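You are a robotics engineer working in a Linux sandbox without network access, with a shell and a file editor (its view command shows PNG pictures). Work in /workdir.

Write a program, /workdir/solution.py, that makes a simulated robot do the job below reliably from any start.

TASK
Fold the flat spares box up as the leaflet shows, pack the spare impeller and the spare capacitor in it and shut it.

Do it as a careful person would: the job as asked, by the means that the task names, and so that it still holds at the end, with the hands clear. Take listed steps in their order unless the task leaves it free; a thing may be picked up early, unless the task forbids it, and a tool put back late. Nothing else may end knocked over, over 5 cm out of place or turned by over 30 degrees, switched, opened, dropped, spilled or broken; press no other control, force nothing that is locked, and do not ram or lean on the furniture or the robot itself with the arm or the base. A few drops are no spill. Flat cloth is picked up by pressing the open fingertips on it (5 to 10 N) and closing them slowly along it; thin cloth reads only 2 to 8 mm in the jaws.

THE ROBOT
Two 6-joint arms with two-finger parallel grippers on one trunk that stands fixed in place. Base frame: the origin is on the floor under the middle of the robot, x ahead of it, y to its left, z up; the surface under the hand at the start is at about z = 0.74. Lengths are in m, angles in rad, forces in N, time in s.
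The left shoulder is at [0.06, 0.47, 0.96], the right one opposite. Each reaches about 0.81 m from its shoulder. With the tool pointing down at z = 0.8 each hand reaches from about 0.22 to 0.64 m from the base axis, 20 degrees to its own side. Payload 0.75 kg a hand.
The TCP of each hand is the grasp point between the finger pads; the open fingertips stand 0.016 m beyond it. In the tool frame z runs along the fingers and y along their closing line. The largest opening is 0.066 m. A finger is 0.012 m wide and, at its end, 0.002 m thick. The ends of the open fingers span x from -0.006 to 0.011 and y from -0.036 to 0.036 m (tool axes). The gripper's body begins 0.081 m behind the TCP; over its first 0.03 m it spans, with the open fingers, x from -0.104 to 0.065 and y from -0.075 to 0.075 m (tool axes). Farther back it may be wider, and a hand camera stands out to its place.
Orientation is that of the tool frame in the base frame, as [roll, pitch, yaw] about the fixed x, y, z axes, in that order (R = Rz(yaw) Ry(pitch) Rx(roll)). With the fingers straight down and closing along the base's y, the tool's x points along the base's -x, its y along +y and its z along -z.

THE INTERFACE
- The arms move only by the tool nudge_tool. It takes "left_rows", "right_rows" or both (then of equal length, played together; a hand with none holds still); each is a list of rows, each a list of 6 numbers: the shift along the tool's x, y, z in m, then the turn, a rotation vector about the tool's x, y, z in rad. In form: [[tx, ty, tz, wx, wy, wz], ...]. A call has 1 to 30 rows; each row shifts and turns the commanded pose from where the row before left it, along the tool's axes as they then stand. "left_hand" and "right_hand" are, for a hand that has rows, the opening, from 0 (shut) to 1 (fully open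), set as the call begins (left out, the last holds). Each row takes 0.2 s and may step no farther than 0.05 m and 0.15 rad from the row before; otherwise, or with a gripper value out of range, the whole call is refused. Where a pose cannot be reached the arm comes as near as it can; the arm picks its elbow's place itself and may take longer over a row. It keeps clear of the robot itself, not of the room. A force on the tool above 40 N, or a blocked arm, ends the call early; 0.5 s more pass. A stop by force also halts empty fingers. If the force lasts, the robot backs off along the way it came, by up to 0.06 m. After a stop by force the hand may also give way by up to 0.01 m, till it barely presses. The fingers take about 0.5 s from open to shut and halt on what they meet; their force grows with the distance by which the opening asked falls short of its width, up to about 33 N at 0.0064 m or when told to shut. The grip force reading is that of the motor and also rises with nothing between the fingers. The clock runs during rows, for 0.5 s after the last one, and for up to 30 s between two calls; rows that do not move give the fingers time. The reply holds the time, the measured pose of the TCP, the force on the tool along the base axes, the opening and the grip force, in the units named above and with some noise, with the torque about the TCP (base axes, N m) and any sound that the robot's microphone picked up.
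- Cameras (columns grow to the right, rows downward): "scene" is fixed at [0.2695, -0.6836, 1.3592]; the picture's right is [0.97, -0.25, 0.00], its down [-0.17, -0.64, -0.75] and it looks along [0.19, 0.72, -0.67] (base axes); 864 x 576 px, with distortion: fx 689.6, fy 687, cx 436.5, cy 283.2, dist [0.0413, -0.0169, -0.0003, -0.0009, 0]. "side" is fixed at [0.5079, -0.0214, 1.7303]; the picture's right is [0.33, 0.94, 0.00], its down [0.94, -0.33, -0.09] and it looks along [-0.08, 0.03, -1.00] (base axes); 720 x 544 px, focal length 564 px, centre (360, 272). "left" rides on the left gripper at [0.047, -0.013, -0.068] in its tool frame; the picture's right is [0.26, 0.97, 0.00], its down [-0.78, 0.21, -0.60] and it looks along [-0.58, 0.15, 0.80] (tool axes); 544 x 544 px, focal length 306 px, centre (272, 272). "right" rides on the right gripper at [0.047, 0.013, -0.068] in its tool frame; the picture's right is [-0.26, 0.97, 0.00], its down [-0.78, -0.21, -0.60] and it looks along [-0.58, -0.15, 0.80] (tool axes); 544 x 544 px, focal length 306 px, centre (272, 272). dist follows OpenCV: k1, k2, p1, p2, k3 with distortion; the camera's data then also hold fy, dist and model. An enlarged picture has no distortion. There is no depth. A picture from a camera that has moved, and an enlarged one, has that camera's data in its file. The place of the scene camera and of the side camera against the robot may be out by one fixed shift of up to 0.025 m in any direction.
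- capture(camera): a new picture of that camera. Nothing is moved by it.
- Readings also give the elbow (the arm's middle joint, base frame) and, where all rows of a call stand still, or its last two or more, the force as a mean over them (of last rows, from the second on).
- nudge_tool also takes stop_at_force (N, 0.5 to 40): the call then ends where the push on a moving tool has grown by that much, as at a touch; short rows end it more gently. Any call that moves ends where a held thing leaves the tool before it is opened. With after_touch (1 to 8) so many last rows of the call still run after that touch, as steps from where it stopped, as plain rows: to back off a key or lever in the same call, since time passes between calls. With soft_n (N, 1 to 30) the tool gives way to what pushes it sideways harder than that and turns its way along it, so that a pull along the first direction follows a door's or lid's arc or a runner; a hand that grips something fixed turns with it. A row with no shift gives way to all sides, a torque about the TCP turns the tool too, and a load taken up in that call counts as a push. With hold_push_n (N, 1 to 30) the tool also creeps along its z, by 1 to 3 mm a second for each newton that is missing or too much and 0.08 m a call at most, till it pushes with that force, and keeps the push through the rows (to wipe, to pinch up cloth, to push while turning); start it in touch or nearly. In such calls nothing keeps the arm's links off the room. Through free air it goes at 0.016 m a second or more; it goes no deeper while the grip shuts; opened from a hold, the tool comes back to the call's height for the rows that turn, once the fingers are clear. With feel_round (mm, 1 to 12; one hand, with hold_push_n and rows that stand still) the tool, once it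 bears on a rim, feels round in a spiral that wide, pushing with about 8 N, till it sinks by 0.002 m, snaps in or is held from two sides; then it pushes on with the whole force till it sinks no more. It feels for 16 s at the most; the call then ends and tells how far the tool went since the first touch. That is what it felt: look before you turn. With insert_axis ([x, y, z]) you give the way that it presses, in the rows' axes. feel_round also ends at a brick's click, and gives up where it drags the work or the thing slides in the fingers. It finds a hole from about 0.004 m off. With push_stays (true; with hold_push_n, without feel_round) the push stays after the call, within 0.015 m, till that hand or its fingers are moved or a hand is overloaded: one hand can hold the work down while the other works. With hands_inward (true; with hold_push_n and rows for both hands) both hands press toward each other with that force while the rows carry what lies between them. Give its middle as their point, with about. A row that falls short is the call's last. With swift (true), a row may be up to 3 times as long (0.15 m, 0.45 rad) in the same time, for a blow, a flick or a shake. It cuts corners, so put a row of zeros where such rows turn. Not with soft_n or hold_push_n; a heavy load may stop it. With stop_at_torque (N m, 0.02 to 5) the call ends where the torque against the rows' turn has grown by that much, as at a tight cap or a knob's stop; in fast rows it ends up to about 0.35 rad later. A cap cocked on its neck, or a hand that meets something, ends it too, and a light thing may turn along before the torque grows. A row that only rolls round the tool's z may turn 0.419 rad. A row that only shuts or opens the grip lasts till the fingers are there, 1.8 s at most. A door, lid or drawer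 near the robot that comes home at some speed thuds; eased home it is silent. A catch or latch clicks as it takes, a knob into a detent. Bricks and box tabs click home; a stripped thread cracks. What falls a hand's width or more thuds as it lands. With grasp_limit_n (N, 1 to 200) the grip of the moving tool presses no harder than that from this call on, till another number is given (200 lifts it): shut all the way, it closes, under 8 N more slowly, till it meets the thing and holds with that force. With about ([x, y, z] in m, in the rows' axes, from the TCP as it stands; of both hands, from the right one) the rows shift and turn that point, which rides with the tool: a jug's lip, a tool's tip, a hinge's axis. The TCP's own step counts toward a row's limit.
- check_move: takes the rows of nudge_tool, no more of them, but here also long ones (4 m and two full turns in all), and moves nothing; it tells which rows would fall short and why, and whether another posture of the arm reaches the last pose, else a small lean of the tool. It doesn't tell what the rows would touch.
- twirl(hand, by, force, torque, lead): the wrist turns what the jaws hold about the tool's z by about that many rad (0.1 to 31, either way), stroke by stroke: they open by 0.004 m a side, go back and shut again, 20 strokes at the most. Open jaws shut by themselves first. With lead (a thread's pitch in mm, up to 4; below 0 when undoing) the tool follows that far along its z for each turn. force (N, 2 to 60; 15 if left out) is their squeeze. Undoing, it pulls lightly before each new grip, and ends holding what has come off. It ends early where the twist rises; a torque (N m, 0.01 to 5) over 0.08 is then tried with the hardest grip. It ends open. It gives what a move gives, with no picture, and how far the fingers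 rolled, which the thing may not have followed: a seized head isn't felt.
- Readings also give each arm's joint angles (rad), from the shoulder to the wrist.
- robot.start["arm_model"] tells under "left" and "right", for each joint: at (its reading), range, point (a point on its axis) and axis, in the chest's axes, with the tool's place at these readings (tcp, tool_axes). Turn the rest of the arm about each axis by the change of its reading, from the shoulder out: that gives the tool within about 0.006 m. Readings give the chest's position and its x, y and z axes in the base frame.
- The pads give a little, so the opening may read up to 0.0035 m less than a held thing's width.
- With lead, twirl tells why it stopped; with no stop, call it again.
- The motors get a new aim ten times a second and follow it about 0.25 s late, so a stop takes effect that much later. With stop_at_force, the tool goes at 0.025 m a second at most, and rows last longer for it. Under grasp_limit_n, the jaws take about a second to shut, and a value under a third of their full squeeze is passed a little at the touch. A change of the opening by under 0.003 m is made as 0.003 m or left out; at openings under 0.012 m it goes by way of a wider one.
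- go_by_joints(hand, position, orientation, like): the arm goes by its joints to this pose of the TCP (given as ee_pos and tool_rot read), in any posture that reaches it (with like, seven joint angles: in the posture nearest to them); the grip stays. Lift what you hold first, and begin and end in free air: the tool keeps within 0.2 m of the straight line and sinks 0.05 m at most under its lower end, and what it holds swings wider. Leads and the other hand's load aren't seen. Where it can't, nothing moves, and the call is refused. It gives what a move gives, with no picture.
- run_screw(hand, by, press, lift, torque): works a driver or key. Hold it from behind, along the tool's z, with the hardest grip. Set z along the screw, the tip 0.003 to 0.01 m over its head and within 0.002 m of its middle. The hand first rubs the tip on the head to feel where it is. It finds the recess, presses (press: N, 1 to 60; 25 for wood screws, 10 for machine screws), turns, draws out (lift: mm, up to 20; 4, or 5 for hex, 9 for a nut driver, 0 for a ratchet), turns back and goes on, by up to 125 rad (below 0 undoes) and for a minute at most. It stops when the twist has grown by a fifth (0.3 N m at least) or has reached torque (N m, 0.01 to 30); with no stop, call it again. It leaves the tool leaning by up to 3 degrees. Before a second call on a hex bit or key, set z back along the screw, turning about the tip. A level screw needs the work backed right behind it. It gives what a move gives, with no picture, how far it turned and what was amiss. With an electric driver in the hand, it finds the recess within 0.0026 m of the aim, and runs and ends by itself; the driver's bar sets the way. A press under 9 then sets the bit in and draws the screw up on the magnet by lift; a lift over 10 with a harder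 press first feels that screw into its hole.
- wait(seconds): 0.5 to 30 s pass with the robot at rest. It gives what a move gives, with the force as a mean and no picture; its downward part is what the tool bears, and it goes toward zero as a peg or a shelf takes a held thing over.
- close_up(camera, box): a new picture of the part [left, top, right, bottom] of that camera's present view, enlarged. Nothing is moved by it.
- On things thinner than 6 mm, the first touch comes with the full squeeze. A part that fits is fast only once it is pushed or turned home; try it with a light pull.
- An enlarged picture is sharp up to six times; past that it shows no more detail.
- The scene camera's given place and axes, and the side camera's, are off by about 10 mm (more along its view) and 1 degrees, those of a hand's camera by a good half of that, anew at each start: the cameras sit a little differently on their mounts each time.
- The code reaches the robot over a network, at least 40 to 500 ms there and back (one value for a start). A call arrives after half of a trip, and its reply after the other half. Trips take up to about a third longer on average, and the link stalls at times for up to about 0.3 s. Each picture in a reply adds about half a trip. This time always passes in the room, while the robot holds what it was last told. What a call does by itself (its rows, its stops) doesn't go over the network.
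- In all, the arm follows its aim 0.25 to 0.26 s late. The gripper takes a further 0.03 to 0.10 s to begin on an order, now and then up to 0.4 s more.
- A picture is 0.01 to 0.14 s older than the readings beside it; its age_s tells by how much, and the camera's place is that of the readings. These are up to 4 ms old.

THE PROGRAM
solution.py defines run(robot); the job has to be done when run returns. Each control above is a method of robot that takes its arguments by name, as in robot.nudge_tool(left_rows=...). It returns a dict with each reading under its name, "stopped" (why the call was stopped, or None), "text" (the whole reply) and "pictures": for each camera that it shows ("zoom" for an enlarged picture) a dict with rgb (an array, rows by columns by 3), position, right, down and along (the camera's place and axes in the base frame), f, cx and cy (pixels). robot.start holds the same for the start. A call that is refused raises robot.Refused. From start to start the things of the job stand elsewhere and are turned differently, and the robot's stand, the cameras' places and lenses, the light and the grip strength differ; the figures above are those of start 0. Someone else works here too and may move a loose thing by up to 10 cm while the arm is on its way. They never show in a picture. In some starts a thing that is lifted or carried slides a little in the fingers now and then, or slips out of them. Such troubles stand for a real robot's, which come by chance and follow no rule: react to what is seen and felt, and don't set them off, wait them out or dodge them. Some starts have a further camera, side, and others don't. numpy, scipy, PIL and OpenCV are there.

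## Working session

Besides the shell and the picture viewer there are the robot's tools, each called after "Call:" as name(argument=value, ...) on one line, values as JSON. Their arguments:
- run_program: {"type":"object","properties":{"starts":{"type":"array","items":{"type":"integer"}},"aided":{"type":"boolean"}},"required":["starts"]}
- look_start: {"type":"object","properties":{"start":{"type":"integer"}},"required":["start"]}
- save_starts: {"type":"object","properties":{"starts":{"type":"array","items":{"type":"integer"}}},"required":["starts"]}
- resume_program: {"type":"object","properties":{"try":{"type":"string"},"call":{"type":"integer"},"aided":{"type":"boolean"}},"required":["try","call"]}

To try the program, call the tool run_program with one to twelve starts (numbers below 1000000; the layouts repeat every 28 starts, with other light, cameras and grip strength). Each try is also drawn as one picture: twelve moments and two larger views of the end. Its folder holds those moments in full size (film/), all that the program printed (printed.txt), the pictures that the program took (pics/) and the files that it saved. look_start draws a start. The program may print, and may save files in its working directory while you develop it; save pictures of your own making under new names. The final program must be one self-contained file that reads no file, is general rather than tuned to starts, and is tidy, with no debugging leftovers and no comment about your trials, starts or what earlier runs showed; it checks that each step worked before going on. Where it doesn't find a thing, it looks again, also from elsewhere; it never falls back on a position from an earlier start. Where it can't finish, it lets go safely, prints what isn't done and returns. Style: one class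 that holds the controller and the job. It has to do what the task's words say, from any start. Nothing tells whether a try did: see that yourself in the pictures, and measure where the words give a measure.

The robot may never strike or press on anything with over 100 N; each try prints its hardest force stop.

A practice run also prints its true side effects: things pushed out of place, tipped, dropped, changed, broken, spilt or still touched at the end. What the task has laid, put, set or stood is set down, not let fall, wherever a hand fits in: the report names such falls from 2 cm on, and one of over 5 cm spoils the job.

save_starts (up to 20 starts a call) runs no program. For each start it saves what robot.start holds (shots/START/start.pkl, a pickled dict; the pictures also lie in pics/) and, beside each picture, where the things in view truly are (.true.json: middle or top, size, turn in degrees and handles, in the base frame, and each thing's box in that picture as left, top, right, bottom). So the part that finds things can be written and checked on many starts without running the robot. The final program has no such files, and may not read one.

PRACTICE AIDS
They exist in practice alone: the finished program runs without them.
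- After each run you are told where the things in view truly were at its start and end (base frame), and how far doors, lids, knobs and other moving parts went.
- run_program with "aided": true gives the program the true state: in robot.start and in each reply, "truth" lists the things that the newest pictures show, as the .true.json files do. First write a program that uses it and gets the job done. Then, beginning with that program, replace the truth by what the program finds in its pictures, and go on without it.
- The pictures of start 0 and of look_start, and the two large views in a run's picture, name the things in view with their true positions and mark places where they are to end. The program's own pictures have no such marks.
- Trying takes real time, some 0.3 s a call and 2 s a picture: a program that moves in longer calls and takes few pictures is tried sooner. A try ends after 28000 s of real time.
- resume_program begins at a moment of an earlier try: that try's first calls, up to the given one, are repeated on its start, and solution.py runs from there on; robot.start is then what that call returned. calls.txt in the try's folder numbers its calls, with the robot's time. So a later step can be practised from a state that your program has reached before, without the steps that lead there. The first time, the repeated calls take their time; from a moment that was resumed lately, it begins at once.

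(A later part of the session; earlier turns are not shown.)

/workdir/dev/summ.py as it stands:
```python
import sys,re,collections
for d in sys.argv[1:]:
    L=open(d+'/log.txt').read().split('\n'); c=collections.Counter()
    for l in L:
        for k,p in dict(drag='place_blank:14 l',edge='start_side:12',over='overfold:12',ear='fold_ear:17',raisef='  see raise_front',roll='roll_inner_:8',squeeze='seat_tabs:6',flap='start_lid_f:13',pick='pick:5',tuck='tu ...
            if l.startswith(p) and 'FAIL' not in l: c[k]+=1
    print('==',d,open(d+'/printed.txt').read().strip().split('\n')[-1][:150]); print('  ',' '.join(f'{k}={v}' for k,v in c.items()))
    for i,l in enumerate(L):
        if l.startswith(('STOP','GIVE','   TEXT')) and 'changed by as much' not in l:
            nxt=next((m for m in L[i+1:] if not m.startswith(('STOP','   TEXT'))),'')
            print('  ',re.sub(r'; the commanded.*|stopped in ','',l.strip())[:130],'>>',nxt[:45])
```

Call:
run_program(starts=[7,3,5,8,10,11,14,16,18], aided=true)

```text
start 7: the program ran to its end; ended at 1096 s after 587 calls; force stops 0; side effects: none; picture: runs/075_start7/film.png
truly, at the start (base frame, m): flat spares box middle [0.376, -0.051, 0.741], turned 12.0 degrees; spare impeller middle [0.489, -0.36, 0.752], turned 1.0 degrees; flat spares box inside top [0.376, -0.05, 0.743], turned 12.0 degrees; spare capacitor middle [0.451, 0.333, 0.752], turned -134.0 degrees; flat spares box inner wall middle [0.407, -0.202, 0.741], turned to 0.0 degrees (shut 90.0, open 0.0); flat spares box wall top middle [0.402, -0.176, 0.741], turned to -0.0 degrees (shut 90.0, open 0.0); flat spares box front wall middle [0.397, -0.15, 0.741], turned to -0.0 degrees (shut 90.0, open 0.0); flat spares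 box left front ear middle [0.279, -0.176, 0.741], turned to -0.0 degrees (shut 90.0, open 0.0); flat spares box lid middle [0.336, 0.14, 0.741], turned to 0.0 degrees (shut 90.0, open 0.0); flat spares box right front ear middle [0.514, -0.127, 0.741], turned to -0.0 degrees (shut 90.0, open 0.0); flat spares box back wall middle [0.356, 0.047, 0.741], turned to -0.0 degrees (shut 90.0, open 0.0); flat spares box lid flap middle [0.318, 0.228, 0.741], turned to 0.0 degrees (shut 90.0, open 0.0); flat spares box left lid wing middle [0.228, 0.12, 0.741], turned to 0.0 degrees (shut 90.0, open 0.0); flat spares box right lid wing middle [0.443, 0.165, 0.741], turned to 0.0 degrees (shut 90.0, open 0.0); flat spares box left side middle [0.258, -0.076, 0.741], turned to 0.0 degrees (shut 90.0, open 0.0); flat spares box left back ear middle [0.238, 0.022, 0.741], turned to 0.0 degrees (shut 90.0, open 0.0)
truly, at the end (base frame, m): flat spares box middle [0.385, -0.088, 0.741], turned -1.0 degrees; spare impeller middle [0.411, -0.084, 0.755], turned -159.0 degrees; flat spares box inside top [0.385, -0.086, 0.743], turned -1.0 degrees; flat spares box wall top middle [0.383, -0.161, 0.789], turned to 86.6 degrees (shut 90.0, open 0.0); flat spares box left front ear middle [0.315, -0.159, 0.765], turned to 89.6 degrees (shut 90.0, open 0.0); flat spares box front wall middle [0.383, -0.164, 0.765], turned to 89.4 degrees (shut 90.0, open 0.0); flat spares box inner wall middle [0.383, -0.157, 0.766], turned to 93.1 degrees (shut 90.0, open 0.0); flat spares box lid flap middle [0.383, -0.153, 0.765], turned to 84.9 degrees (shut 90.0, open 0.0); flat spares box right front ear middle [0.45, -0.162, 0.765], turned to 89.6 degrees (shut 90.0, open 0.0); flat spares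 box lid middle [0.385, -0.081, 0.786], turned to 94.1 degrees (shut 90.0, open 0.0); flat spares box left side middle [0.288, -0.085, 0.765], turned to 89.5 degrees (shut 90.0, open 0.0); flat spares box left lid wing middle [0.295, -0.081, 0.769], turned to 96.8 degrees (shut 90.0, open 0.0); flat spares box right lid wing middle [0.473, -0.085, 0.769], turned to 100.9 degrees (shut 90.0, open 0.0); flat spares box right side middle [0.481, -0.09, 0.765], turned to 89.5 degrees (shut 90.0, open 0.0); flat spares box left back ear middle [0.316, -0.013, 0.765], turned to 89.4 degrees (shut 90.0, open 0.0); flat spares box back wall middle [0.386, -0.01, 0.765], turned to 87.5 degrees (shut 90.0, open 0.0)
truly, parts that move: flat spares box inner wall turns from 90 (shut) to 0 (open) degrees: 0 at the start, 0 to 109.9 on the way, 93.1 at the end; flat spares box wall top turns from 90 (shut) to 0 (open) degrees: -0 at the start, -0 to 98.8 on the way, 86.6 at the end; flat spares box front wall turns from 90 (shut) to 0 (open) degrees: -0 at the start, -0.2 to 90.8 on the way, 89.4 at the end; flat spares box left front ear turns from 90 (shut) to 0 (open) degrees: -0 at the start, -50.6 to 159.3 on the way, 89.6 at the end; flat spares box lid turns from 90 (shut) to 0 (open) degrees: 0 at the start, -0.6 to 94.1 on the way, 94.1 at the end; flat spares box right front ear turns from 90 (shut) to 0 (open) degrees: -0 at the start, -63.6 to 158.9 on the way, 89.6 at the end; flat spares box back wall turns from 90 (shut) to 0 (open) degrees: -0 at the start, -0.9 to 90.5 on the way, 87.5 at the end; flat spares box lid flap turns from 90 (shut) to 0 (open) degrees: 0 at the start, 0 to 109.5 on the way, 84.9 at the end
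The box is folded, packed and shut.

start 3: the program ran to its end; ended at 1218 s after 709 calls; force stops 0; side effects: none; picture: runs/075_start3/film.png
truly, at the start (base frame, m): flat spares box middle [0.381, -0.003, 0.741], turned 12.0 degrees; spare impeller middle [0.453, -0.299, 0.752], turned 33.0 degrees; flat spares box inside top [0.381, -0.001, 0.743], turned 12.0 degrees; spare capacitor middle [0.546, 0.248, 0.752], turned 125.0 degrees; flat spares box inner wall middle [0.414, -0.153, 0.741], turned to 0.0 degrees (shut 90.0, open 0.0); flat spares box wall top middle [0.408, -0.127, 0.741], turned to -0.0 degrees (shut 90.0, open 0.0); flat spares box front wall middle [0.402, -0.101, 0.741], turned to -0.0 degrees (shut 90.0, open 0.0); flat spares box left front ear middle [0.285, -0.128, 0.741], turned to -0.0 degrees (shut 90.0, open 0.0); flat spares box back wall middle [0.36, 0.095, 0.741], turned to -0.0 degrees (shut 90.0, open 0.0); flat spares box right front ear middle [0.52, -0.077, 0.741], turned to -0.0 degrees (shut 90.0, open 0.0); flat spares box left side middle [0.264, -0.028, 0.741], turned to 0.0 degrees (shut 90.0, open 0.0); flat spares box left back ear middle [0.243, 0.069, 0.741], turned to 0.0 degrees (shut 90.0, open 0.0); flat spares box lid middle [0.34, 0.188, 0.741], turned to 0.0 degrees (shut 90.0, open 0.0); flat spares box left lid wing middle [0.232, 0.168, 0.741], turned to 0.0 degrees (shut 90.0, open 0.0); flat spares box right back ear middle [0.477, 0.12, 0.741], turned to 0.0 degrees (shut 90.0, open 0.0); flat spares box right side middle [0.499, 0.023, 0.741], turned to 0.0 degrees (shut 90.0, open 0.0)
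truly, at the end (base frame, m): flat spares box middle [0.384, -0.123, 0.741], turned 0.0 degrees; spare impeller middle [0.414, -0.131, 0.755], turned 34.0 degrees; flat spares box inside top [0.384, -0.121, 0.743], turned 0.0 degrees; spare capacitor middle [0.327, -0.125, 0.755], turned -178.0 degrees; flat spares box wall top middle [0.384, -0.196, 0.789], turned to 84.2 degrees (shut 90.0, open 0.0); flat spares box front wall middle [0.384, -0.2, 0.765], turned to 89.4 degrees (shut 90.0, open 0.0); flat spares box inner wall middle [0.384, -0.193, 0.766], turned to 94.9 degrees (shut 90.0, open 0.0); flat spares box left side middle [0.287, -0.123, 0.765], turned to 89.2 degrees (shut 90.0, open 0.0); flat spares box lid flap middle [0.383, -0.043, 0.93], turned to 57.5 degrees (shut 90.0, open 0.0); flat spares box left lid wing middle [0.294, -0.039, 0.851], turned to 97.1 degrees (shut 90.0, open 0.0); flat spares box right side middle [0.48, -0.123, 0.765], turned to 89.0 degrees (shut 90.0, open 0.0); flat spares box lid middle [0.383, -0.021, 0.849], turned to 43.0 degrees (shut 90.0, open 0.0); flat spares box right lid wing middle [0.472, -0.039, 0.851], turned to 100.9 degrees (shut 90.0, open 0.0); flat spares box left back ear middle [0.313, -0.05, 0.765], turned to 91.1 degrees (shut 90.0, open 0.0); flat spares box right back ear middle [0.454, -0.05, 0.765], turned to 90.8 degrees (shut 90.0, open 0.0); flat spares box back wall middle [0.383, -0.031, 0.76], turned to 50.8 degrees (shut 90.0, open 0.0)
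truly, parts that move: flat spares box inner wall turns from 90 (shut) to 0 (open) degrees: 0 at the start, 0 to 108.9 on the way, 94.9 at the end; flat spares box wall top turns from 90 (shut) to 0 (open) degrees: -0 at the start, -0 to 98.9 on the way, 84.2 at the end; flat spares box front wall turns from 90 (shut) to 0 (open) degrees: -0 at the start, -0.1 to 90.8 on the way, 89.4 at the end; flat spares box left front ear turns from 90 (shut) to 0 (open) degrees: -0 at the start, -62.3 to 159.6 on the way, 89.6 at the end; flat spares box back wall turns from 90 (shut) to 0 (open) degrees: -0 at the start, -1.5 to 91.4 on the way, 50.8 at the end; flat spares box right front ear turns from 90 (shut) to 0 (open) degrees: -0 at the start, -70.7 to 157.9 on the way, 89.6 at the end; flat spares box left side turns from 90 (shut) to 0 (open) degrees: 0 at the start, -1 to 155.7 on the way, 89.2 at the end; flat spares box left back ear turns from 90 (shut) to 0 (open) degrees: 0 at the start, -62.3 to 159.8 on the way, 91.1 at the end
Stopped: the lid would not stay shut. Not done: shutting the lid.

start 5: the program ran to its end; ended at 1014 s after 674 calls; force stops 0; side effects: none; picture: runs/075_start5/film.png
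truly, at the start (base frame, m): flat spares box middle [0.387, -0.017, 0.741], turned -14.0 degrees; spare impeller middle [0.534, -0.287, 0.752], turned -124.0 degrees; flat spares box inside top [0.387, -0.015, 0.743], turned -14.0 degrees; spare capacitor middle [0.41, 0.456, 0.752], turned 113.0 degrees; flat spares box inner wall middle [0.349, -0.166, 0.741], turned to 0.0 degrees (shut 90.0, open 0.0); flat spares box wall top middle [0.355, -0.14, 0.741], turned to -0.0 degrees (shut 90.0, open 0.0); flat spares box front wall middle [0.362, -0.114, 0.741], turned to -0.0 degrees (shut 90.0, open 0.0); flat spares box right front ear middle [0.478, -0.146, 0.741], turned to -0.0 degrees (shut 90.0, open 0.0); flat spares box left front ear middle [0.245, -0.087, 0.741], turned to -0.0 degrees (shut 90.0, open 0.0); flat spares box right side middle [0.503, -0.047, 0.741], turned to 0.0 degrees (shut 90.0, open 0.0); flat spares box left lid wing middle [0.329, 0.202, 0.741], turned to 0.0 degrees (shut 90.0, open 0.0); flat spares box left back ear middle [0.295, 0.109, 0.741], turned to 0.0 degrees (shut 90.0, open 0.0); flat spares box lid middle [0.435, 0.172, 0.741], turned to 0.0 degrees (shut 90.0, open 0.0); flat spares box left side middle [0.27, 0.012, 0.741], turned to 0.0 degrees (shut 90.0, open 0.0); flat spares box back wall middle [0.411, 0.08, 0.741], turned to -0.0 degrees (shut 90.0, open 0.0); flat spares box lid flap middle [0.457, 0.26, 0.741], turned to 0.0 degrees (shut 90.0, open 0.0)
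truly, at the end (base frame, m): flat spares box middle [0.393, -0.089, 0.741], turned -1.0 degrees; spare impeller middle [0.421, -0.096, 0.755], turned -127.0 degrees; spare capacitor middle [0.335, -0.09, 0.755], turned -180.0 degrees; flat spares box wall top middle [0.392, -0.162, 0.789], turned to 85.8 degrees (shut 90.0, open 0.0); flat spares box front wall middle [0.392, -0.166, 0.765], turned to 89.4 degrees (shut 90.0, open 0.0); flat spares box inner wall middle [0.392, -0.159, 0.766], turned to 93.3 degrees (shut 90.0, open 0.0); flat spares box lid flap middle [0.392, -0.154, 0.766], turned to 85.7 degrees (shut 90.0, open 0.0); flat spares box lid middle [0.393, -0.082, 0.787], turned to 93.9 degrees (shut 90.0, open 0.0); flat spares box left side middle [0.296, -0.088, 0.765], turned to 89.4 degrees (shut 90.0, open 0.0); flat spares box left lid wing middle [0.302, -0.084, 0.769], turned to 93.1 degrees (shut 90.0, open 0.0); flat spares box right lid wing middle [0.482, -0.085, 0.769], turned to 99.1 degrees (shut 90.0, open 0.0); flat spares box right side middle [0.489, -0.09, 0.765], turned to 89.4 degrees (shut 90.0, open 0.0); flat spares box left back ear middle [0.323, -0.015, 0.765], turned to 89.4 degrees (shut 90.0, open 0.0); flat spares box back wall middle [0.393, -0.011, 0.765], turned to 87.4 degrees (shut 90.0, open 0.0)
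truly, parts that move: flat spares box inner wall turns from 90 (shut) to 0 (open) degrees: 0 at the start, 0 to 109.3 on the way, 93.3 at the end; flat spares box wall top turns from 90 (shut) to 0 (open) degrees: -0 at the start, -0 to 98.7 on the way, 85.8 at the end; flat spares box front wall turns from 90 (shut) to 0 (open) degrees: -0 at the start, -0.5 to 90.6 on the way, 89.4 at the end; flat spares box right front ear turns from 90 (shut) to 0 (open) degrees: -0 at the start, -69.9 to 156.6 on the way, 89.6 at the end; flat spares box left front ear turns from 90 (shut) to 0 (open) degrees: -0 at the start, -55.4 to 160 on the way, 89.6 at the end; flat spares box right side turns from 90 (shut) to 0 (open) degrees: 0 at the start, -1.5 to 158.1 on the way, 89.4 at the end; flat spares box left lid wing turns from 90 (shut) to 0 (open) degrees: 0 at the start, 0 to 162.4 on the way, 93.1 at the end; flat spares box left back ear turns from 90 (shut) to 0 (open) degrees: 0 at the start, -55.3 to 159 on the way, 89.4 at the end
The box is folded, packed and shut.

start 8: the program ran to its end; ended at 1202 s after 590 calls; force stops 0; side effects: none; picture: runs/075_start8/film.png
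truly, at the start (base frame, m): flat spares box middle [0.382, -0.096, 0.741], turned -17.0 degrees; spare impeller middle [0.52, -0.403, 0.752], turned -5.0 degrees; flat spares box inside top [0.383, -0.094, 0.743], turned -17.0 degrees; spare capacitor middle [0.372, 0.267, 0.752], turned -88.0 degrees; flat spares box left lid wing middle [0.336, 0.126, 0.741], turned to 0.0 degrees (shut 90.0, open 0.0); flat spares box left back ear middle [0.297, 0.035, 0.741], turned to 0.0 degrees (shut 90.0, open 0.0); flat spares box lid middle [0.44, 0.091, 0.741], turned to 0.0 degrees (shut 90.0, open 0.0); flat spares box back wall middle [0.412, 0.0, 0.741], turned to -0.0 degrees (shut 90.0, open 0.0); flat spares box lid flap middle [0.467, 0.177, 0.741], turned to 0.0 degrees (shut 90.0, open 0.0); flat spares box right front ear middle [0.466, -0.229, 0.741], turned to -0.0 degrees (shut 90.0, open 0.0); flat spares box left side middle [0.267, -0.06, 0.741], turned to 0.0 degrees (shut 90.0, open 0.0); flat spares box inner wall middle [0.337, -0.242, 0.741], turned to 0.0 degrees (shut 90.0, open 0.0); flat spares box right lid wing middle [0.546, 0.061, 0.741], turned to 0.0 degrees (shut 90.0, open 0.0); flat spares box wall top middle [0.345, -0.217, 0.741], turned to -0.0 degrees (shut 90.0, open 0.0); flat spares box front wall middle [0.352, -0.191, 0.741], turned to -0.0 degrees (shut 90.0, open 0.0); flat spares box right back ear middle [0.526, -0.036, 0.741], turned to 0.0 degrees (shut 90.0, open 0.0)
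truly, at the end (base frame, m): flat spares box middle [0.395, -0.092, 0.741], turned 0.0 degrees; spare impeller middle [0.43, -0.091, 0.755], turned -10.0 degrees; flat spares box inside top [0.395, -0.09, 0.743], turned 0.0 degrees; spare capacitor middle [0.337, -0.089, 0.755], turned 0.0 degrees; flat spares box wall top middle [0.395, -0.165, 0.789], turned to 84.5 degrees (shut 90.0, open 0.0); flat spares box front wall middle [0.395, -0.169, 0.765], turned to 89.4 degrees (shut 90.0, open 0.0); flat spares box inner wall middle [0.395, -0.162, 0.766], turned to 94.6 degrees (shut 90.0, open 0.0); flat spares box lid flap middle [0.395, -0.157, 0.765], turned to 85.6 degrees (shut 90.0, open 0.0); flat spares box lid middle [0.395, -0.085, 0.787], turned to 94.1 degrees (shut 90.0, open 0.0); flat spares box left side middle [0.298, -0.091, 0.765], turned to 89.5 degrees (shut 90.0, open 0.0); flat spares box left lid wing middle [0.305, -0.087, 0.769], turned to 95.5 degrees (shut 90.0, open 0.0); flat spares box right lid wing middle [0.484, -0.088, 0.769], turned to 99.3 degrees (shut 90.0, open 0.0); flat spares box right side middle [0.492, -0.092, 0.765], turned to 89.4 degrees (shut 90.0, open 0.0); flat spares box left back ear middle [0.325, -0.018, 0.765], turned to 89.4 degrees (shut 90.0, open 0.0); flat spares box back wall middle [0.395, -0.014, 0.765], turned to 87.5 degrees (shut 90.0, open 0.0); flat spares box right back ear middle [0.466, -0.019, 0.765], turned to 89.4 degrees (shut 90.0, open 0.0)
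truly, parts that move: flat spares box left lid wing turns from 90 (shut) to 0 (open) degrees: 0 at the start, 0 to 164.3 on the way, 95.5 at the end; flat spares box left back ear turns from 90 (shut) to 0 (open) degrees: 0 at the start, -53.3 to 159.7 on the way, 89.4 at the end; flat spares box lid turns from 90 (shut) to 0 (open) degrees: 0 at the start, -1.1 to 94.1 on the way, 94.1 at the end; flat spares box back wall turns from 90 (shut) to 0 (open) degrees: -0 at the start, -2.5 to 90.5 on the way, 87.5 at the end; flat spares box lid flap turns from 90 (shut) to 0 (open) degrees: 0 at the start, 0 to 113.8 on the way, 85.6 at the end; flat spares box right front ear turns from 90 (shut) to 0 (open) degrees: -0 at the start, -69.7 to 158.4 on the way, 89.6 at the end; flat spares box left side turns from 90 (shut) to 0 (open) degrees: 0 at the start, -1 to 153 on the way, 89.5 at the end; flat spares box inner wall turns from 90 (shut) to 0 (open) degrees: 0 at the start, 0 to 113.2 on the way, 94.6 at the end
The box is folded, packed and shut.

start 10: the program ran to its end; ended at 960 s after 633 calls; force stops 0; side effects: none; picture: runs/075_start10/film.png
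truly, at the start (base frame, m): flat spares box middle [0.435, -0.127, 0.741], turned 16.0 degrees; spare impeller middle [0.487, -0.409, 0.752], turned 177.0 degrees; flat spares box inside top [0.435, -0.125, 0.743], turned 16.0 degrees; spare capacitor middle [0.385, 0.246, 0.752], turned 114.0 degrees; flat spares box inner wall middle [0.477, -0.275, 0.741], turned to 0.0 degrees (shut 90.0, open 0.0); flat spares box wall top middle [0.469, -0.249, 0.741], turned to -0.0 degrees (shut 90.0, open 0.0); flat spares box front wall middle [0.462, -0.224, 0.741], turned to -0.0 degrees (shut 90.0, open 0.0); flat spares box lid middle [0.383, 0.061, 0.741], turned to 0.0 degrees (shut 90.0, open 0.0); flat spares box left lid wing middle [0.276, 0.034, 0.741], turned to 0.0 degrees (shut 90.0, open 0.0); flat spares box left front ear middle [0.347, -0.258, 0.741], turned to -0.0 degrees (shut 90.0, open 0.0); flat spares box back wall middle [0.408, -0.03, 0.741], turned to -0.0 degrees (shut 90.0, open 0.0); flat spares box left back ear middle [0.293, -0.063, 0.741], turned to 0.0 degrees (shut 90.0, open 0.0); flat spares box lid flap middle [0.358, 0.148, 0.741], turned to 0.0 degrees (shut 90.0, open 0.0); flat spares box right front ear middle [0.578, -0.193, 0.741], turned to -0.0 degrees (shut 90.0, open 0.0); flat spares box right lid wing middle [0.488, 0.094, 0.741], turned to 0.0 degrees (shut 90.0, open 0.0); flat spares box right back ear middle [0.524, 0.001, 0.741], turned to 0.0 degrees (shut 90.0, open 0.0)
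truly, at the end (base frame, m): flat spares box middle [0.395, -0.084, 0.741], turned 0.0 degrees; spare impeller middle [0.422, -0.085, 0.755], turned 177.0 degrees; flat spares box inside top [0.395, -0.082, 0.743], turned 0.0 degrees; spare capacitor middle [0.335, -0.086, 0.755], turned 180.0 degrees; flat spares box wall top middle [0.395, -0.157, 0.789], turned to 85.5 degrees (shut 90.0, open 0.0); flat spares box front wall middle [0.395, -0.161, 0.765], turned to 89.4 degrees (shut 90.0, open 0.0); flat spares box inner wall middle [0.395, -0.153, 0.766], turned to 93.6 degrees (shut 90.0, open 0.0); flat spares box lid flap middle [0.395, -0.149, 0.766], turned to 85.7 degrees (shut 90.0, open 0.0); flat spares box lid middle [0.395, -0.077, 0.787], turned to 94.0 degrees (shut 90.0, open 0.0); flat spares box left side middle [0.298, -0.084, 0.765], turned to 89.6 degrees (shut 90.0, open 0.0); flat spares box left lid wing middle [0.303, -0.08, 0.769], turned to 92.8 degrees (shut 90.0, open 0.0); flat spares box right lid wing middle [0.484, -0.079, 0.769], turned to 99.7 degrees (shut 90.0, open 0.0); flat spares box right side middle [0.491, -0.083, 0.765], turned to 89.4 degrees (shut 90.0, open 0.0); flat spares box left back ear middle [0.324, -0.011, 0.765], turned to 89.4 degrees (shut 90.0, open 0.0); flat spares box back wall middle [0.394, -0.006, 0.765], turned to 87.4 degrees (shut 90.0, open 0.0); flat spares box right back ear middle [0.464, -0.01, 0.765], turned to 89.4 degrees (shut 90.0, open 0.0)
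truly, parts that move: flat spares box inner wall turns from 90 (shut) to 0 (open) degrees: 0 at the start, 0 to 109.8 on the way, 93.6 at the end; flat spares box wall top turns from 90 (shut) to 0 (open) degrees: -0 at the start, -0 to 98.7 on the way, 85.5 at the end; flat spares box front wall turns from 90 (shut) to 0 (open) degrees: -0 at the start, -0.1 to 90.6 on the way, 89.4 at the end; flat spares box lid turns from 90 (shut) to 0 (open) degrees: 0 at the start, -1.5 to 94 on the way, 94 at the end; flat spares box left lid wing turns from 90 (shut) to 0 (open) degrees: 0 at the start, 0 to 160.7 on the way, 92.8 at the end; flat spares box left front ear turns from 90 (shut) to 0 (open) degrees: -0 at the start, -66.8 to 160.2 on the way, 89.6 at the end; flat spares box back wall turns from 90 (shut) to 0 (open) degrees: -0 at the start, -1.3 to 90.6 on the way, 87.4 at the end; flat spares box left back ear turns from 90 (shut) to 0 (open) degrees: 0 at the start, -66.8 to 160.2 on the way, 89.4 at the end
The box is folded, packed and shut.

start 11: the program ran to its end; ended at 970 s after 617 calls; force stops 0; side effects: none; picture: runs/075_start11/film.png
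truly, at the start (base frame, m): flat spares box middle [0.429, 0.008, 0.741], turned 33.0 degrees; spare impeller middle [0.508, -0.303, 0.752], turned -179.0 degrees; flat spares box inside top [0.428, 0.009, 0.743], turned 33.0 degrees; spare capacitor middle [0.515, 0.335, 0.752], turned 176.0 degrees; flat spares box left side middle [0.328, -0.057, 0.741], turned to 0.0 degrees (shut 90.0, open 0.0); flat spares box left front ear middle [0.383, -0.143, 0.741], turned to -0.0 degrees (shut 90.0, open 0.0); flat spares box right lid wing middle [0.415, 0.234, 0.741], turned to 0.0 degrees (shut 90.0, open 0.0); flat spares box lid middle [0.324, 0.172, 0.741], turned to -0.0 degrees (shut 90.0, open 0.0); flat spares box right back ear middle [0.477, 0.156, 0.741], turned to 0.0 degrees (shut 90.0, open 0.0); flat spares box back wall middle [0.375, 0.092, 0.741], turned to -0.0 degrees (shut 90.0, open 0.0); flat spares box lid flap middle [0.276, 0.248, 0.741], turned to 0.0 degrees (shut 90.0, open 0.0); flat spares box left back ear middle [0.275, 0.027, 0.741], turned to 0.0 degrees (shut 90.0, open 0.0); flat spares box front wall middle [0.483, -0.077, 0.741], turned to -0.0 degrees (shut 90.0, open 0.0); flat spares box wall top middle [0.498, -0.1, 0.741], turned to -0.0 degrees (shut 90.0, open 0.0); flat spares box inner wall middle [0.512, -0.122, 0.741], turned to -0.0 degrees (shut 90.0, open 0.0); flat spares box right side middle [0.531, 0.072, 0.741], turned to 0.0 degrees (shut 90.0, open 0.0)
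truly, at the end (base frame, m): flat spares box middle [0.395, -0.087, 0.741], turned -1.0 degrees; spare impeller middle [0.423, -0.089, 0.755], turned 179.0 degrees; spare capacitor middle [0.338, -0.088, 0.755], turned 179.0 degrees; flat spares box wall top middle [0.394, -0.161, 0.789], turned to 86.1 degrees (shut 90.0, open 0.0); flat spares box left front ear middle [0.327, -0.16, 0.765], turned to 89.6 degrees (shut 90.0, open 0.0); flat spares box front wall middle [0.394, -0.164, 0.765], turned to 89.4 degrees (shut 90.0, open 0.0); flat spares box inner wall middle [0.394, -0.157, 0.766], turned to 93.0 degrees (shut 90.0, open 0.0); flat spares box lid flap middle [0.394, -0.153, 0.765], turned to 85.6 degrees (shut 90.0, open 0.0); flat spares box right front ear middle [0.462, -0.162, 0.765], turned to 89.6 degrees (shut 90.0, open 0.0); flat spares box lid middle [0.395, -0.08, 0.787], turned to 94.1 degrees (shut 90.0, open 0.0); flat spares box left side middle [0.299, -0.086, 0.765], turned to 89.5 degrees (shut 90.0, open 0.0); flat spares box left lid wing middle [0.305, -0.081, 0.769], turned to 95.8 degrees (shut 90.0, open 0.0); flat spares box right lid wing middle [0.484, -0.084, 0.769], turned to 100.3 degrees (shut 90.0, open 0.0); flat spares box right side middle [0.492, -0.089, 0.765], turned to 89.5 degrees (shut 90.0, open 0.0); flat spares box left back ear middle [0.326, -0.013, 0.765], turned to 89.4 degrees (shut 90.0, open 0.0); flat spares box back wall middle [0.396, -0.01, 0.765], turned to 87.5 degrees (shut 90.0, open 0.0)
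truly, parts that move: flat spares box left side turns from 90 (shut) to 0 (open) degrees: 0 at the start, -1.5 to 156.2 on the way, 89.5 at the end; flat spares box left front ear turns from 90 (shut) to 0 (open) degrees: -0 at the start, -63.9 to 158 on the way, 89.6 at the end; flat spares box right lid wing turns from 90 (shut) to 0 (open) degrees: 0 at the start, 0 to 172 on the way, 100.3 at the end; flat spares box lid turns from 90 (shut) to 0 (open) degrees: -0 at the start, -0.7 to 94.1 on the way, 94.1 at the end; flat spares box right back ear turns from 90 (shut) to 0 (open) degrees: 0 at the start, -64.9 to 156.3 on the way, 89.4 at the end; flat spares box back wall turns from 90 (shut) to 0 (open) degrees: -0 at the start, -0.8 to 90.5 on the way, 87.5 at the end; flat spares box lid flap turns from 90 (shut) to 0 (open) degrees: 0 at the start, 0 to 109.6 on the way, 85.6 at the end; flat spares box left back ear turns from 90 (shut) to 0 (open) degrees: 0 at the start, -63.9 to 159.2 on the way, 89.4 at the end
The box is folded, packed and shut.

start 14: the program ran to its end; ended at 1114 s after 569 calls; force stops 0; side effects: none; picture: runs/075_start14/film.png
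truly, at the start (base frame, m): flat spares box middle [0.406, -0.073, 0.741], turned -20.0 degrees; spare impeller middle [0.558, -0.319, 0.752], turned -172.0 degrees; flat spares box inside top [0.407, -0.071, 0.743], turned -20.0 degrees; spare capacitor middle [0.512, 0.358, 0.752], turned 88.0 degrees; flat spares box left lid wing middle [0.372, 0.152, 0.741], turned to 0.0 degrees (shut 90.0, open 0.0); flat spares box lid middle [0.474, 0.111, 0.741], turned to 0.0 degrees (shut 90.0, open 0.0); flat spares box left back ear middle [0.328, 0.063, 0.741], turned to 0.0 degrees (shut 90.0, open 0.0); flat spares box lid flap middle [0.505, 0.196, 0.741], turned to 0.0 degrees (shut 90.0, open 0.0); flat spares box back wall middle [0.441, 0.022, 0.741], turned to -0.0 degrees (shut 90.0, open 0.0); flat spares box inner wall middle [0.353, -0.217, 0.741], turned to 0.0 degrees (shut 90.0, open 0.0); flat spares box wall top middle [0.362, -0.192, 0.741], turned to -0.0 degrees (shut 90.0, open 0.0); flat spares box front wall middle [0.371, -0.167, 0.741], turned to -0.0 degrees (shut 90.0, open 0.0); flat spares box right front ear middle [0.483, -0.21, 0.741], turned to -0.0 degrees (shut 90.0, open 0.0); flat spares box right lid wing middle [0.578, 0.075, 0.741], turned to 0.0 degrees (shut 90.0, open 0.0); flat spares box left side middle [0.294, -0.031, 0.741], turned to 0.0 degrees (shut 90.0, open 0.0); flat spares box left front ear middle [0.258, -0.127, 0.741], turned to -0.0 degrees (shut 90.0, open 0.0)
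truly, at the end (base frame, m): flat spares box middle [0.393, -0.089, 0.741], turned -1.0 degrees; spare impeller middle [0.425, -0.092, 0.755], turned -170.0 degrees; flat spares box inside top [0.393, -0.088, 0.743], turned -1.0 degrees; spare capacitor middle [0.333, -0.092, 0.755], turned 178.0 degrees; flat spares box wall top middle [0.392, -0.163, 0.789], turned to 86.5 degrees (shut 90.0, open 0.0); flat spares box left front ear middle [0.324, -0.162, 0.765], turned to 89.6 degrees (shut 90.0, open 0.0); flat spares box front wall middle [0.392, -0.166, 0.765], turned to 89.4 degrees (shut 90.0, open 0.0); flat spares box inner wall middle [0.392, -0.159, 0.766], turned to 92.6 degrees (shut 90.0, open 0.0); flat spares box lid flap middle [0.392, -0.155, 0.765], turned to 85.5 degrees (shut 90.0, open 0.0); flat spares box right front ear middle [0.459, -0.164, 0.765], turned to 89.6 degrees (shut 90.0, open 0.0); flat spares box lid middle [0.393, -0.082, 0.786], turned to 94.2 degrees (shut 90.0, open 0.0); flat spares box left side middle [0.296, -0.088, 0.765], turned to 89.8 degrees (shut 90.0, open 0.0); flat spares box left lid wing middle [0.303, -0.084, 0.768], turned to 96.0 degrees (shut 90.0, open 0.0); flat spares box right lid wing middle [0.482, -0.086, 0.769], turned to 100.1 degrees (shut 90.0, open 0.0); flat spares box right side middle [0.49, -0.091, 0.765], turned to 89.5 degrees (shut 90.0, open 0.0); flat spares box left back ear middle [0.324, -0.015, 0.765], turned to 89.4 degrees (shut 90.0, open 0.0)
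truly, parts that move: flat spares box left lid wing turns from 90 (shut) to 0 (open) degrees: 0 at the start, 0 to 163.2 on the way, 96 at the end; flat spares box lid turns from 90 (shut) to 0 (open) degrees: 0 at the start, -1.7 to 94.2 on the way, 94.2 at the end; flat spares box left back ear turns from 90 (shut) to 0 (open) degrees: 0 at the start, -60.9 to 159.9 on the way, 89.4 at the end; flat spares box lid flap turns from 90 (shut) to 0 (open) degrees: 0 at the start, 0 to 112.5 on the way, 85.5 at the end; flat spares box back wall turns from 90 (shut) to 0 (open) degrees: -0 at the start, -3 to 90.6 on the way, 87.5 at the end; flat spares box inner wall turns from 90 (shut) to 0 (open) degrees: 0 at the start, 0 to 109.2 on the way, 92.6 at the end; flat spares box wall top turns from 90 (shut) to 0 (open) degrees: -0 at the start, -0 to 98.8 on the way, 86.5 at the end; flat spares box front wall turns from 90 (shut) to 0 (open) degrees: -0 at the start, -0 to 90.8 on the way, 89.4 at the end
The box is folded, packed and shut.

start 16: the program ran to its end; ended at 244 s after 133 calls; force stops 0; side effects: none; picture: runs/075_start16/film.png
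truly, at the start (base frame, m): flat spares box middle [0.416, 0.01, 0.741], turned 3.0 degrees; spare impeller middle [0.376, -0.29, 0.752], turned 26.0 degrees; flat spares box inside top [0.416, 0.012, 0.743], turned 3.0 degrees; spare capacitor middle [0.625, 0.237, 0.752], turned -154.0 degrees; flat spares box left front ear middle [0.302, -0.099, 0.741], turned to -0.0 degrees (shut 90.0, open 0.0); flat spares box wall top middle [0.424, -0.117, 0.741], turned to -0.0 degrees (shut 90.0, open 0.0); flat spares box inner wall middle [0.425, -0.143, 0.741], turned to 0.0 degrees (shut 90.0, open 0.0); flat spares box front wall middle [0.422, -0.09, 0.741], turned to -0.0 degrees (shut 90.0, open 0.0); flat spares box left side middle [0.296, 0.003, 0.741], turned to 0.0 degrees (shut 90.0, open 0.0); flat spares box right front ear middle [0.542, -0.085, 0.741], turned to -0.0 degrees (shut 90.0, open 0.0); flat spares box left back ear middle [0.29, 0.102, 0.741], turned to 0.0 degrees (shut 90.0, open 0.0); flat spares box back wall middle [0.41, 0.11, 0.741], turned to -0.0 degrees (shut 90.0, open 0.0); flat spares box right side middle [0.536, 0.017, 0.741], turned to 0.0 degrees (shut 90.0, open 0.0); flat spares box right back ear middle [0.53, 0.117, 0.741], turned to 0.0 degrees (shut 90.0, open 0.0); flat spares box left lid wing middle [0.294, 0.201, 0.741], turned to 0.0 degrees (shut 90.0, open 0.0)
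truly, at the end (base frame, m): flat spares box middle [0.392, -0.011, 0.742], turned 3.0 degrees; spare impeller middle [0.503, -0.422, 0.752], turned 27.0 degrees; flat spares box inside top [0.392, -0.009, 0.743], turned 3.0 degrees; spare capacitor middle [0.625, 0.237, 0.752], turned -154.0 degrees; flat spares box left back ear middle [0.268, 0.083, 0.741], turned to -0.0 degrees (shut 90.0, open 0.0); flat spares box front wall middle [0.397, -0.111, 0.741], turned to -0.0 degrees (shut 90.0, open 0.0); flat spares box left side middle [0.272, -0.016, 0.741], turned to -0.0 degrees (shut 90.0, open 0.0); flat spares box wall top middle [0.398, -0.138, 0.742], turned to 0.2 degrees (shut 90.0, open 0.0); flat spares box left lid wing middle [0.273, 0.182, 0.742], turned to 0.6 degrees (shut 90.0, open 0.0); flat spares box inner wall middle [0.399, -0.164, 0.742], turned to -0.0 degrees (shut 90.0, open 0.0); flat spares box back wall middle [0.387, 0.089, 0.741], turned to 0.0 degrees (shut 90.0, open 0.0); flat spares box left front ear middle [0.277, -0.119, 0.742], turned to 0.0 degrees (shut 90.0, open 0.0); flat spares box right front ear middle [0.515, -0.108, 0.751], turned to 0.0 degrees (shut 90.0, open 0.0); flat spares box lid middle [0.383, 0.184, 0.741], turned to -0.0 degrees (shut 90.0, open 0.0); flat spares box right side middle [0.51, -0.005, 0.751], turned to 22.7 degrees (shut 90.0, open 0.0); flat spares box lid flap middle [0.379, 0.275, 0.742], turned to 0.1 degrees (shut 90.0, open 0.0)
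truly, parts that move: flat spares box left front ear turns from 90 (shut) to 0 (open) degrees: -0 at the start, -0 to -0 on the way, 0 at the end; flat spares box wall top turns from 90 (shut) to 0 (open) degrees: -0 at the start, -0 to 0.2 on the way, 0.2 at the end; flat spares box inner wall turns from 90 (shut) to 0 (open) degrees: 0 at the start, 0 to 0 on the way, -0 at the end; flat spares box front wall turns from 90 (shut) to 0 (open) degrees: -0 at the start, -0 to -0 on the way, -0 at the end; flat spares box left side turns from 90 (shut) to 0 (open) degrees: 0 at the start, 0 to 1 on the way, -0 at the end; flat spares box right front ear turns from 90 (shut) to 0 (open) degrees: -0 at the start, -0 to 0.1 on the way, 0 at the end; flat spares box left back ear turns from 90 (shut) to 0 (open) degrees: 0 at the start, -0.1 to 0.2 on the way, -0 at the end; flat spares box back wall turns from 90 (shut) to 0 (open) degrees: -0 at the start, -0.1 to 0.1 on the way, 0 at the end
Stopped: it found no way there; nothing moved. Not done: folding the sides, folding the front ears, folding the front wall, folding the back ears, folding the wings and the flap, raising the back wall, packing the spares, shutting the lid.

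start 18: the program ran to its end; ended at 1036 s after 606 calls; force stops 0; side effects: none; picture: runs/075_start18/film.png
truly, at the start (base frame, m): flat spares box middle [0.453, -0.005, 0.741], turned 5.0 degrees; spare impeller middle [0.452, -0.366, 0.752], turned 33.0 degrees; flat spares box inside top [0.452, -0.003, 0.743], turned 5.0 degrees; spare capacitor middle [0.416, 0.372, 0.752], turned 90.0 degrees; flat spares box left front ear middle [0.343, -0.118, 0.741], turned to -0.0 degrees (shut 90.0, open 0.0); flat spares box inner wall middle [0.467, -0.158, 0.741], turned to 0.0 degrees (shut 90.0, open 0.0); flat spares box wall top middle [0.464, -0.132, 0.741], turned to -0.0 degrees (shut 90.0, open 0.0); flat spares box front wall middle [0.462, -0.105, 0.741], turned to -0.0 degrees (shut 90.0, open 0.0); flat spares box left back ear middle [0.324, 0.083, 0.741], turned to 0.0 degrees (shut 90.0, open 0.0); flat spares box left lid wing middle [0.325, 0.182, 0.741], turned to 0.0 degrees (shut 90.0, open 0.0); flat spares box back wall middle [0.443, 0.095, 0.741], turned to -0.0 degrees (shut 90.0, open 0.0); flat spares box lid middle [0.435, 0.189, 0.741], turned to 0.0 degrees (shut 90.0, open 0.0); flat spares box left side middle [0.333, -0.016, 0.741], turned to 0.0 degrees (shut 90.0, open 0.0); flat spares box lid flap middle [0.426, 0.279, 0.741], turned to 0.0 degrees (shut 90.0, open 0.0); flat spares box right front ear middle [0.582, -0.096, 0.741], turned to -0.0 degrees (shut 90.0, open 0.0); flat spares box right lid wing middle [0.544, 0.202, 0.741], turned to 0.0 degrees (shut 90.0, open 0.0)
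truly, at the end (base frame, m): flat spares box middle [0.399, -0.084, 0.741], turned 0.0 degrees; spare impeller middle [0.428, -0.089, 0.755], turned 34.0 degrees; flat spares box inside top [0.399, -0.082, 0.743], turned 0.0 degrees; spare capacitor middle [0.339, -0.084, 0.755], turned 180.0 degrees; flat spares box wall top middle [0.398, -0.158, 0.789], turned to 85.7 degrees (shut 90.0, open 0.0); flat spares box front wall middle [0.398, -0.161, 0.765], turned to 89.4 degrees (shut 90.0, open 0.0); flat spares box inner wall middle [0.398, -0.154, 0.766], turned to 93.4 degrees (shut 90.0, open 0.0); flat spares box lid flap middle [0.398, -0.149, 0.765], turned to 85.6 degrees (shut 90.0, open 0.0); flat spares box lid middle [0.399, -0.077, 0.787], turned to 94.1 degrees (shut 90.0, open 0.0); flat spares box left side middle [0.302, -0.084, 0.765], turned to 89.5 degrees (shut 90.0, open 0.0); flat spares box left lid wing middle [0.307, -0.079, 0.769], turned to 92.8 degrees (shut 90.0, open 0.0); flat spares box right lid wing middle [0.488, -0.08, 0.769], turned to 99.0 degrees (shut 90.0, open 0.0); flat spares box right side middle [0.495, -0.084, 0.765], turned to 89.7 degrees (shut 90.0, open 0.0); flat spares box left back ear middle [0.329, -0.01, 0.765], turned to 89.4 degrees (shut 90.0, open 0.0); flat spares box back wall middle [0.399, -0.006, 0.765], turned to 87.5 degrees (shut 90.0, open 0.0); flat spares box right back ear middle [0.469, -0.011, 0.765], turned to 89.4 degrees (shut 90.0, open 0.0)
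truly, parts that move: flat spares box left front ear turns from 90 (shut) to 0 (open) degrees: -0 at the start, -60.1 to 159.7 on the way, 89.6 at the end; flat spares box inner wall turns from 90 (shut) to 0 (open) degrees: 0 at the start, 0 to 109.1 on the way, 93.4 at the end; flat spares box wall top turns from 90 (shut) to 0 (open) degrees: -0 at the start, -0 to 98.7 on the way, 85.7 at the end; flat spares box front wall turns from 90 (shut) to 0 (open) degrees: -0 at the start, -0 to 90.7 on the way, 89.4 at the end; flat spares box left back ear turns from 90 (shut) to 0 (open) degrees: 0 at the start, -60.1 to 159.5 on the way, 89.4 at the end; flat spares box left lid wing turns from 90 (shut) to 0 (open) degrees: 0 at the start, 0 to 160.6 on the way, 92.8 at the end; flat spares box back wall turns from 90 (shut) to 0 (open) degrees: -0 at the start, -2.2 to 90.5 on the way, 87.5 at the end; flat spares box lid turns from 90 (shut) to 0 (open) degrees: 0 at the start, -1.7 to 94.1 on the way, 94.1 at the end
The box is folded, packed and shut.
```

```bash
cd /workdir/runs; python ../dev/summ.py 075_start* | cut -c1-200; grep -H ENTERED 075_start*/log.txt; tail -12 075_start16/log.txt | cut -c1-260; tail -5 075_start16/calls.txt | cut -c1-420
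```

```text
== 075_start10 The box is folded, packed and shut.
   pick=3 drag=2 edge=3 raisef=1 squeeze=1 flap=3 slide=3
   STOP row 6 (left hand): the held thing left the tool >> start_side:7 l 91,102,2 e-1,1,-4 F-1,1,2 g0.0
   STOP row 13 (left hand): the held thing left the tool >> start_side:7 l 90,101,4 e-1,1,-3 F0,0,3 g0.0/
   TEXT ['heard: click, click'] >> press_tabs_:5 r -1,-74,50 e-1,0,0 F2,2,11 g65
== 075_start11 The box is folded, packed and shut.
   pick=4 drag=4 edge=2 raisef=1 squeeze=1 flap=4 slide=2
   STOP row 13 (left hand): the held thing left the tool >> start_side:7 l 95,102,4 e-1,1,-3 F0,0,3 g0.0/
   TEXT ['heard: click, click'] >> press_tabs_:5 r -2,-73,51 e-2,1,1 F-1,-1,12 g
== 075_start14 The box is folded, packed and shut.
   pick=4 drag=2 edge=2 raisef=1 squeeze=1 flap=3 slide=2
   TEXT ['heard: click, click'] >> seat_tabs:14 r 1,-77,16 e0,-2,3 F3,4,22 g8.7/
== 075_start16 Stopped: it found no way there; nothing moved. Not done: folding the sides, folding the front ears, folding the front wall, folding the back ears, fol
   pick=1 drag=1 edge=1
   TEXT ["left hand out of reach, approached as far as the arm can: row 5 (row 5: the arm would meet the robot's body; short by 0.003 >> grip_ear_ed:11 l -150,102,9 e-1,1,-2 F0,0,4 g
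   TEXT ["left hand out of reach, approached as far as the arm can: row 3 (row 3: the arm would meet the robot's body; short by 0.003 >> GIVE UP Refused('it found no way there; nothi
   GIVE UP Refused('it found no way there; nothing moved') >> |  imp@503,-422,752/27/0 cap@625,237,752/-154
== 075_start18 The box is folded, packed and shut.
   pick=3 drag=1 edge=3 raisef=2 squeeze=1 flap=4 slide=2
   STOP row 6 (left hand): the held thing left the tool >> start_side:7 l 93,102,1 e-2,1,-5 F0,-1,2 g0.0
   TEXT ['heard: click, click'] >> press_tabs_:5 r -1,-74,51 e-1,0,1 F0,1,12 g66
== 075_start3 Stopped: the lid would not stay shut. Not done: shutting the lid.
   pick=4 drag=1 edge=3 raisef=1 squeeze=3 flap=3 slide=5
   STOP row 10 (left hand): the held thing left the tool >> start_side:7 l 91,104,1 e-1,1,-3 F0,0,3 g0.0/
   TEXT ['heard: click, click'] >> seat_tabs:14 r 1,-72,17 e0,1,4 F-4,-7,22 g8.6
   GIVE UP RuntimeError('the lid would not stay shut') >> let_go:2 l 6,305,125 e-2,2,-3 F-3,1,-2 g66.0/
== 075_start5 The box is folded, packed and shut.
   pick=3 drag=2 edge=5 raisef=1 squeeze=1 flap=3 slide=3
   STOP row 6 (left hand): the held thing left the tool >> start_side:7 l 93,102,2 e-2,1,-4 F1,0,2 g0.0/
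   STOP row 6 (left hand): the held thing left the tool >> start_side:7 l 94,103,1 e-1,1,-4 F1,0,3 g0.0/
   STOP row 6 (left hand): the held thing left the tool >> start_side:7 l 94,102,0 e-2,1,-4 F1,0,3 g0.0/
   TEXT ['heard: click, click'] >> press_tabs_:5 r -1,-73,51 e-1,1,1 F0,0,11 g65
== 075_start7 The box is folded, packed and shut.
   pick=4 drag=1 edge=2 raisef=2 squeeze=1 flap=3 slide=2
   TEXT ['heard: click, click'] >> press_tabs_:5 r 1,-74,51 e1,-1,1 F-1,-2,13 g6
   STOP row 9 (right hand): the held thing left the tool >> convey:7 r 237,47,26 e1,0,-2 F0,1,3 g0.0/26 |
== 075_start8 The box is folded, packed and shut.
   pick=4 drag=1 edge=2 raisef=1 squeeze=1 flap=3 slide=2
   TEXT ['heard: click, click'] >> press_tabs_:5 r -1,-76,50 e-1,-3,0 F-4,-4,9 g
075_start10/log.txt:ENTERED False offset -9
075_start10/log.txt:ENTERED True offset 0
075_start11/log.txt:ENTERED True offset 0
075_start14/log.txt:ENTERED True offset 0
075_start18/log.txt:ENTERED True offset 0
075_start3/log.txt:ENTERED False offset -7
075_start3/log.txt:ENTERED True offset 0
075_start3/log.txt:ENTERED True offset 0
075_start3/log.txt:ENTERED True offset 0
075_start5/log.txt:ENTERED True offset -12
075_start5/log.txt:ENTERED True offset 0
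075_start7/log.txt:ENTERED True offset 0
075_start8/log.txt:ENTERED True offset 0
grip_ear_ed:10 l -148,101,19 e0,1,-1 F1,-2,3 g42.8/0 | 
   TEXT ["left hand out of reach, approached as far as the arm can: row 5 (row 5: the arm would meet the robot's body; short by 0.003 m and 0.0 rad)"]
grip_ear_ed:11 l -150,102,9 e-1,1,-2 F0,0,4 g42.8/0 | 
grip_ear_ed:13 l -137,100,7 e1,0,-1 F-2,5,3 g42.8/0 | 
grip_ear_ed:15 l -134,103,5 e1,3,-4 F-4,7,4 g42.8/0 |  @395,-11,741 2 0 rel -6,3
grip_ear_ed:17 l -138,103,4 e-2,3,-5 F5,-6,-3 g0.0/22 |  @392,-11,741 3 0 rel -9,3
rise:3 l -137,99,68 e-1,-1,-1 F0,1,-5 g0.0/22 |  @392,-11,742 3 0 rel -9,3
  see approach:4 128 ok 86/111 85/88 231/246 211/248 moved -3,0 err 7,-2 0.3  |  @392,-11,742 3 0 rel -6,3
grip_ear_ed:10 l -149,100,19 e-1,0,-1 F1,-1,4 g42.5/0 | 
   TEXT ["left hand out of reach, approached as far as the arm can: row 3 (row 3: the arm would meet the robot's body; short by 0.003 m and 0.0 rad)"]
GIVE UP Refused('it found no way there; nothing moved')
|  imp@503,-422,752/27/0 cap@625,237,752/-154/0
127 239.7 s close_up
128 240.2 s close_up
129 241.8 s nudge_tool
130 243.2 s nudge_tool
131 243.9 s close_up
```

```bash
cd /workdir/runs; awk '/MARK pack_spares/{f=1} f' 075_start3/log.txt | grep -v "^hold_down\|^press:\|grip_fr\|FAIL" | sed 's/ok .* moved/moved/; s/@[-0-9,]* [-0-9]* [0-9]* //; s/ g[0-9.]*\/[0-9]* / /' | cut -c1-130 | sed -n 4,46p
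```

```text
shift_tray:8 r 0,-73,92 e0,1,0 F-1,1,-5 | top=86 rel -4,3
  see shift_tray:9 531 moved -1,-1 err 3,-4 0.5  |  rel -3,4
push_back_w:9 l 1,337,101 e1,2,0 F2,-1,4 | 
  see approach:4 537 moved 0,0 err 3,-3 0.4  |  rel -3,3
push_back_w:11 l 2,252,18 e2,1,-1 F-7,4,4 | 
push_back_w:12 l 0,82,175 e0,0,0 F-8,10,-1 | back=86 lid=7 rel -2,3
straddle_fl:5 l 2,26,88 e2,-1,2 F-7,8,5 | back=90 lid=54
straddle_fl:8 r -1,-102,68 e-1,0,-2 F6,2,-6 | 
straddle_fl:9 l 2,22,79 e2,-1,1 F-7,9,6 | lid=64
straddle_fl:12 r 0,-77,135 e0,0,0 F-6,-7,0 | 
straddle_fl:13 r -2,-77,99 e-2,0,-2 F0,1,2 | 
straddle_fl:14 l 3,78,41 e3,1,-1 F-8,10,3 | flap=59 rel -3,1
steer_flap_:3 r -1,-68,73 e-1,0,-2 F0,-2,5 | lid=69 flap=95 rel -2,0
steer_flap_:6 r 1,-68,62 e1,5,7 F-10,-10,11 | back=87 lid=77 flap=91 rel -1,0
ENTERED False offset -7
tuck_lid_in:9 r 3,-34,86 e3,1,2 F3,0,-4 | lid=75 flap=78 rel 2,-3
tuck_lid_in:10 r -1,-139,199 e-1,1,-1 F8,4,-1 | back=61 lid=43 flap=57 rel 1,-24
tuck_lid_in:11 l 0,261,129 e0,1,-1 F8,-4,-5 | back=50
  see tuck_lid_in:13 558 moved 5,-26 err 4,-2 0.6 rear+=94(89) front=94(89) back=58(50) lid=35(43) wing+=106(101) flap=54(57) |  r
  see approach:4 563 moved 0,-1 err 4,-3 0.6 rear+=94(89) wing+=106(101) |  rel -4,3
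carry:3 r -5,-47,20 e-2,0,-2 F-6,-6,1 |  rel -6,29
shift_tray:8 r 1,-71,92 e1,2,0 F0,0,-4 |  rel -3,2
  see shift_tray:9 571 moved 2,-1 err 5,-3 0.4 rear+=94(89) inner=90(94) |  rel -5,3
push_back_w:9 l 2,222,114 e2,2,0 F-6,5,3 | 
  see approach:4 577 moved 0,1 err 4,-2 0.3 rear+=94(89) inner=90(94) |  rel -4,2
push_back_w:11 l 3,136,30 e3,1,-1 F-7,5,4 | 
push_back_w:12 l 5,83,37 e5,6,-5 F-8,13,4 | back=90 lid=41 rel -3,3
straddle_fl:7 l 13,80,50 e13,19,-11 F-9,26,4 | rear-=112 rear+=112 rel -3,3
straddle_fl:8 r 0,-101,67 e0,1,-3 F6,3,-6 | back=61 rear-=91 lid=44 rear+=91 rel -12,-36
straddle_fl:9 l 0,61,55 e0,1,-4 F-9,8,4 |  rel -12,-38
straddle_fl:12 r -1,-76,134 e-1,1,-2 F-7,-6,0 |  rel -12,-39
straddle_fl:13 r -1,-76,98 e-1,1,-3 F2,1,4 |  rel -12,-40
straddle_fl:14 l 2,75,43 e2,-2,1 F-8,7,3 | back=60
steer_flap_:3 r -2,-58,74 e-2,2,-2 F1,1,4 | back=51
steer_flap_:6 r -2,-66,55 e-2,4,0 F-6,-6,2 | 
ENTERED True offset 0
tuck_lid_in:6 r -1,-36,68 e-1,1,-1 F-6,-8,0 | 
tuck_lid_in:7 r 1,-31,47 e1,2,-3 F-3,-3,3 | 
tuck_lid_in:9 r 1,-34,65 e1,2,0 F7,8,-4 | 
tuck_lid_in:10 r -1,-141,199 e-1,-1,-1 F7,5,-1 | 
tuck_lid_in:11 l 1,260,128 e1,0,-2 F8,-4,-4 | 
  see tuck_lid_in:13 605 moved -8,-43 err 4,-3 0.6 inner=90(94) back=94(51) lid=92(43) flap=86(58) |  rel -4,3
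  see tuck_lid_in:13 605 moved -8,-43 err 4,-3 0.7 inner=90(94) back=51(51) lid=42(43) flap=64(58) | 
```

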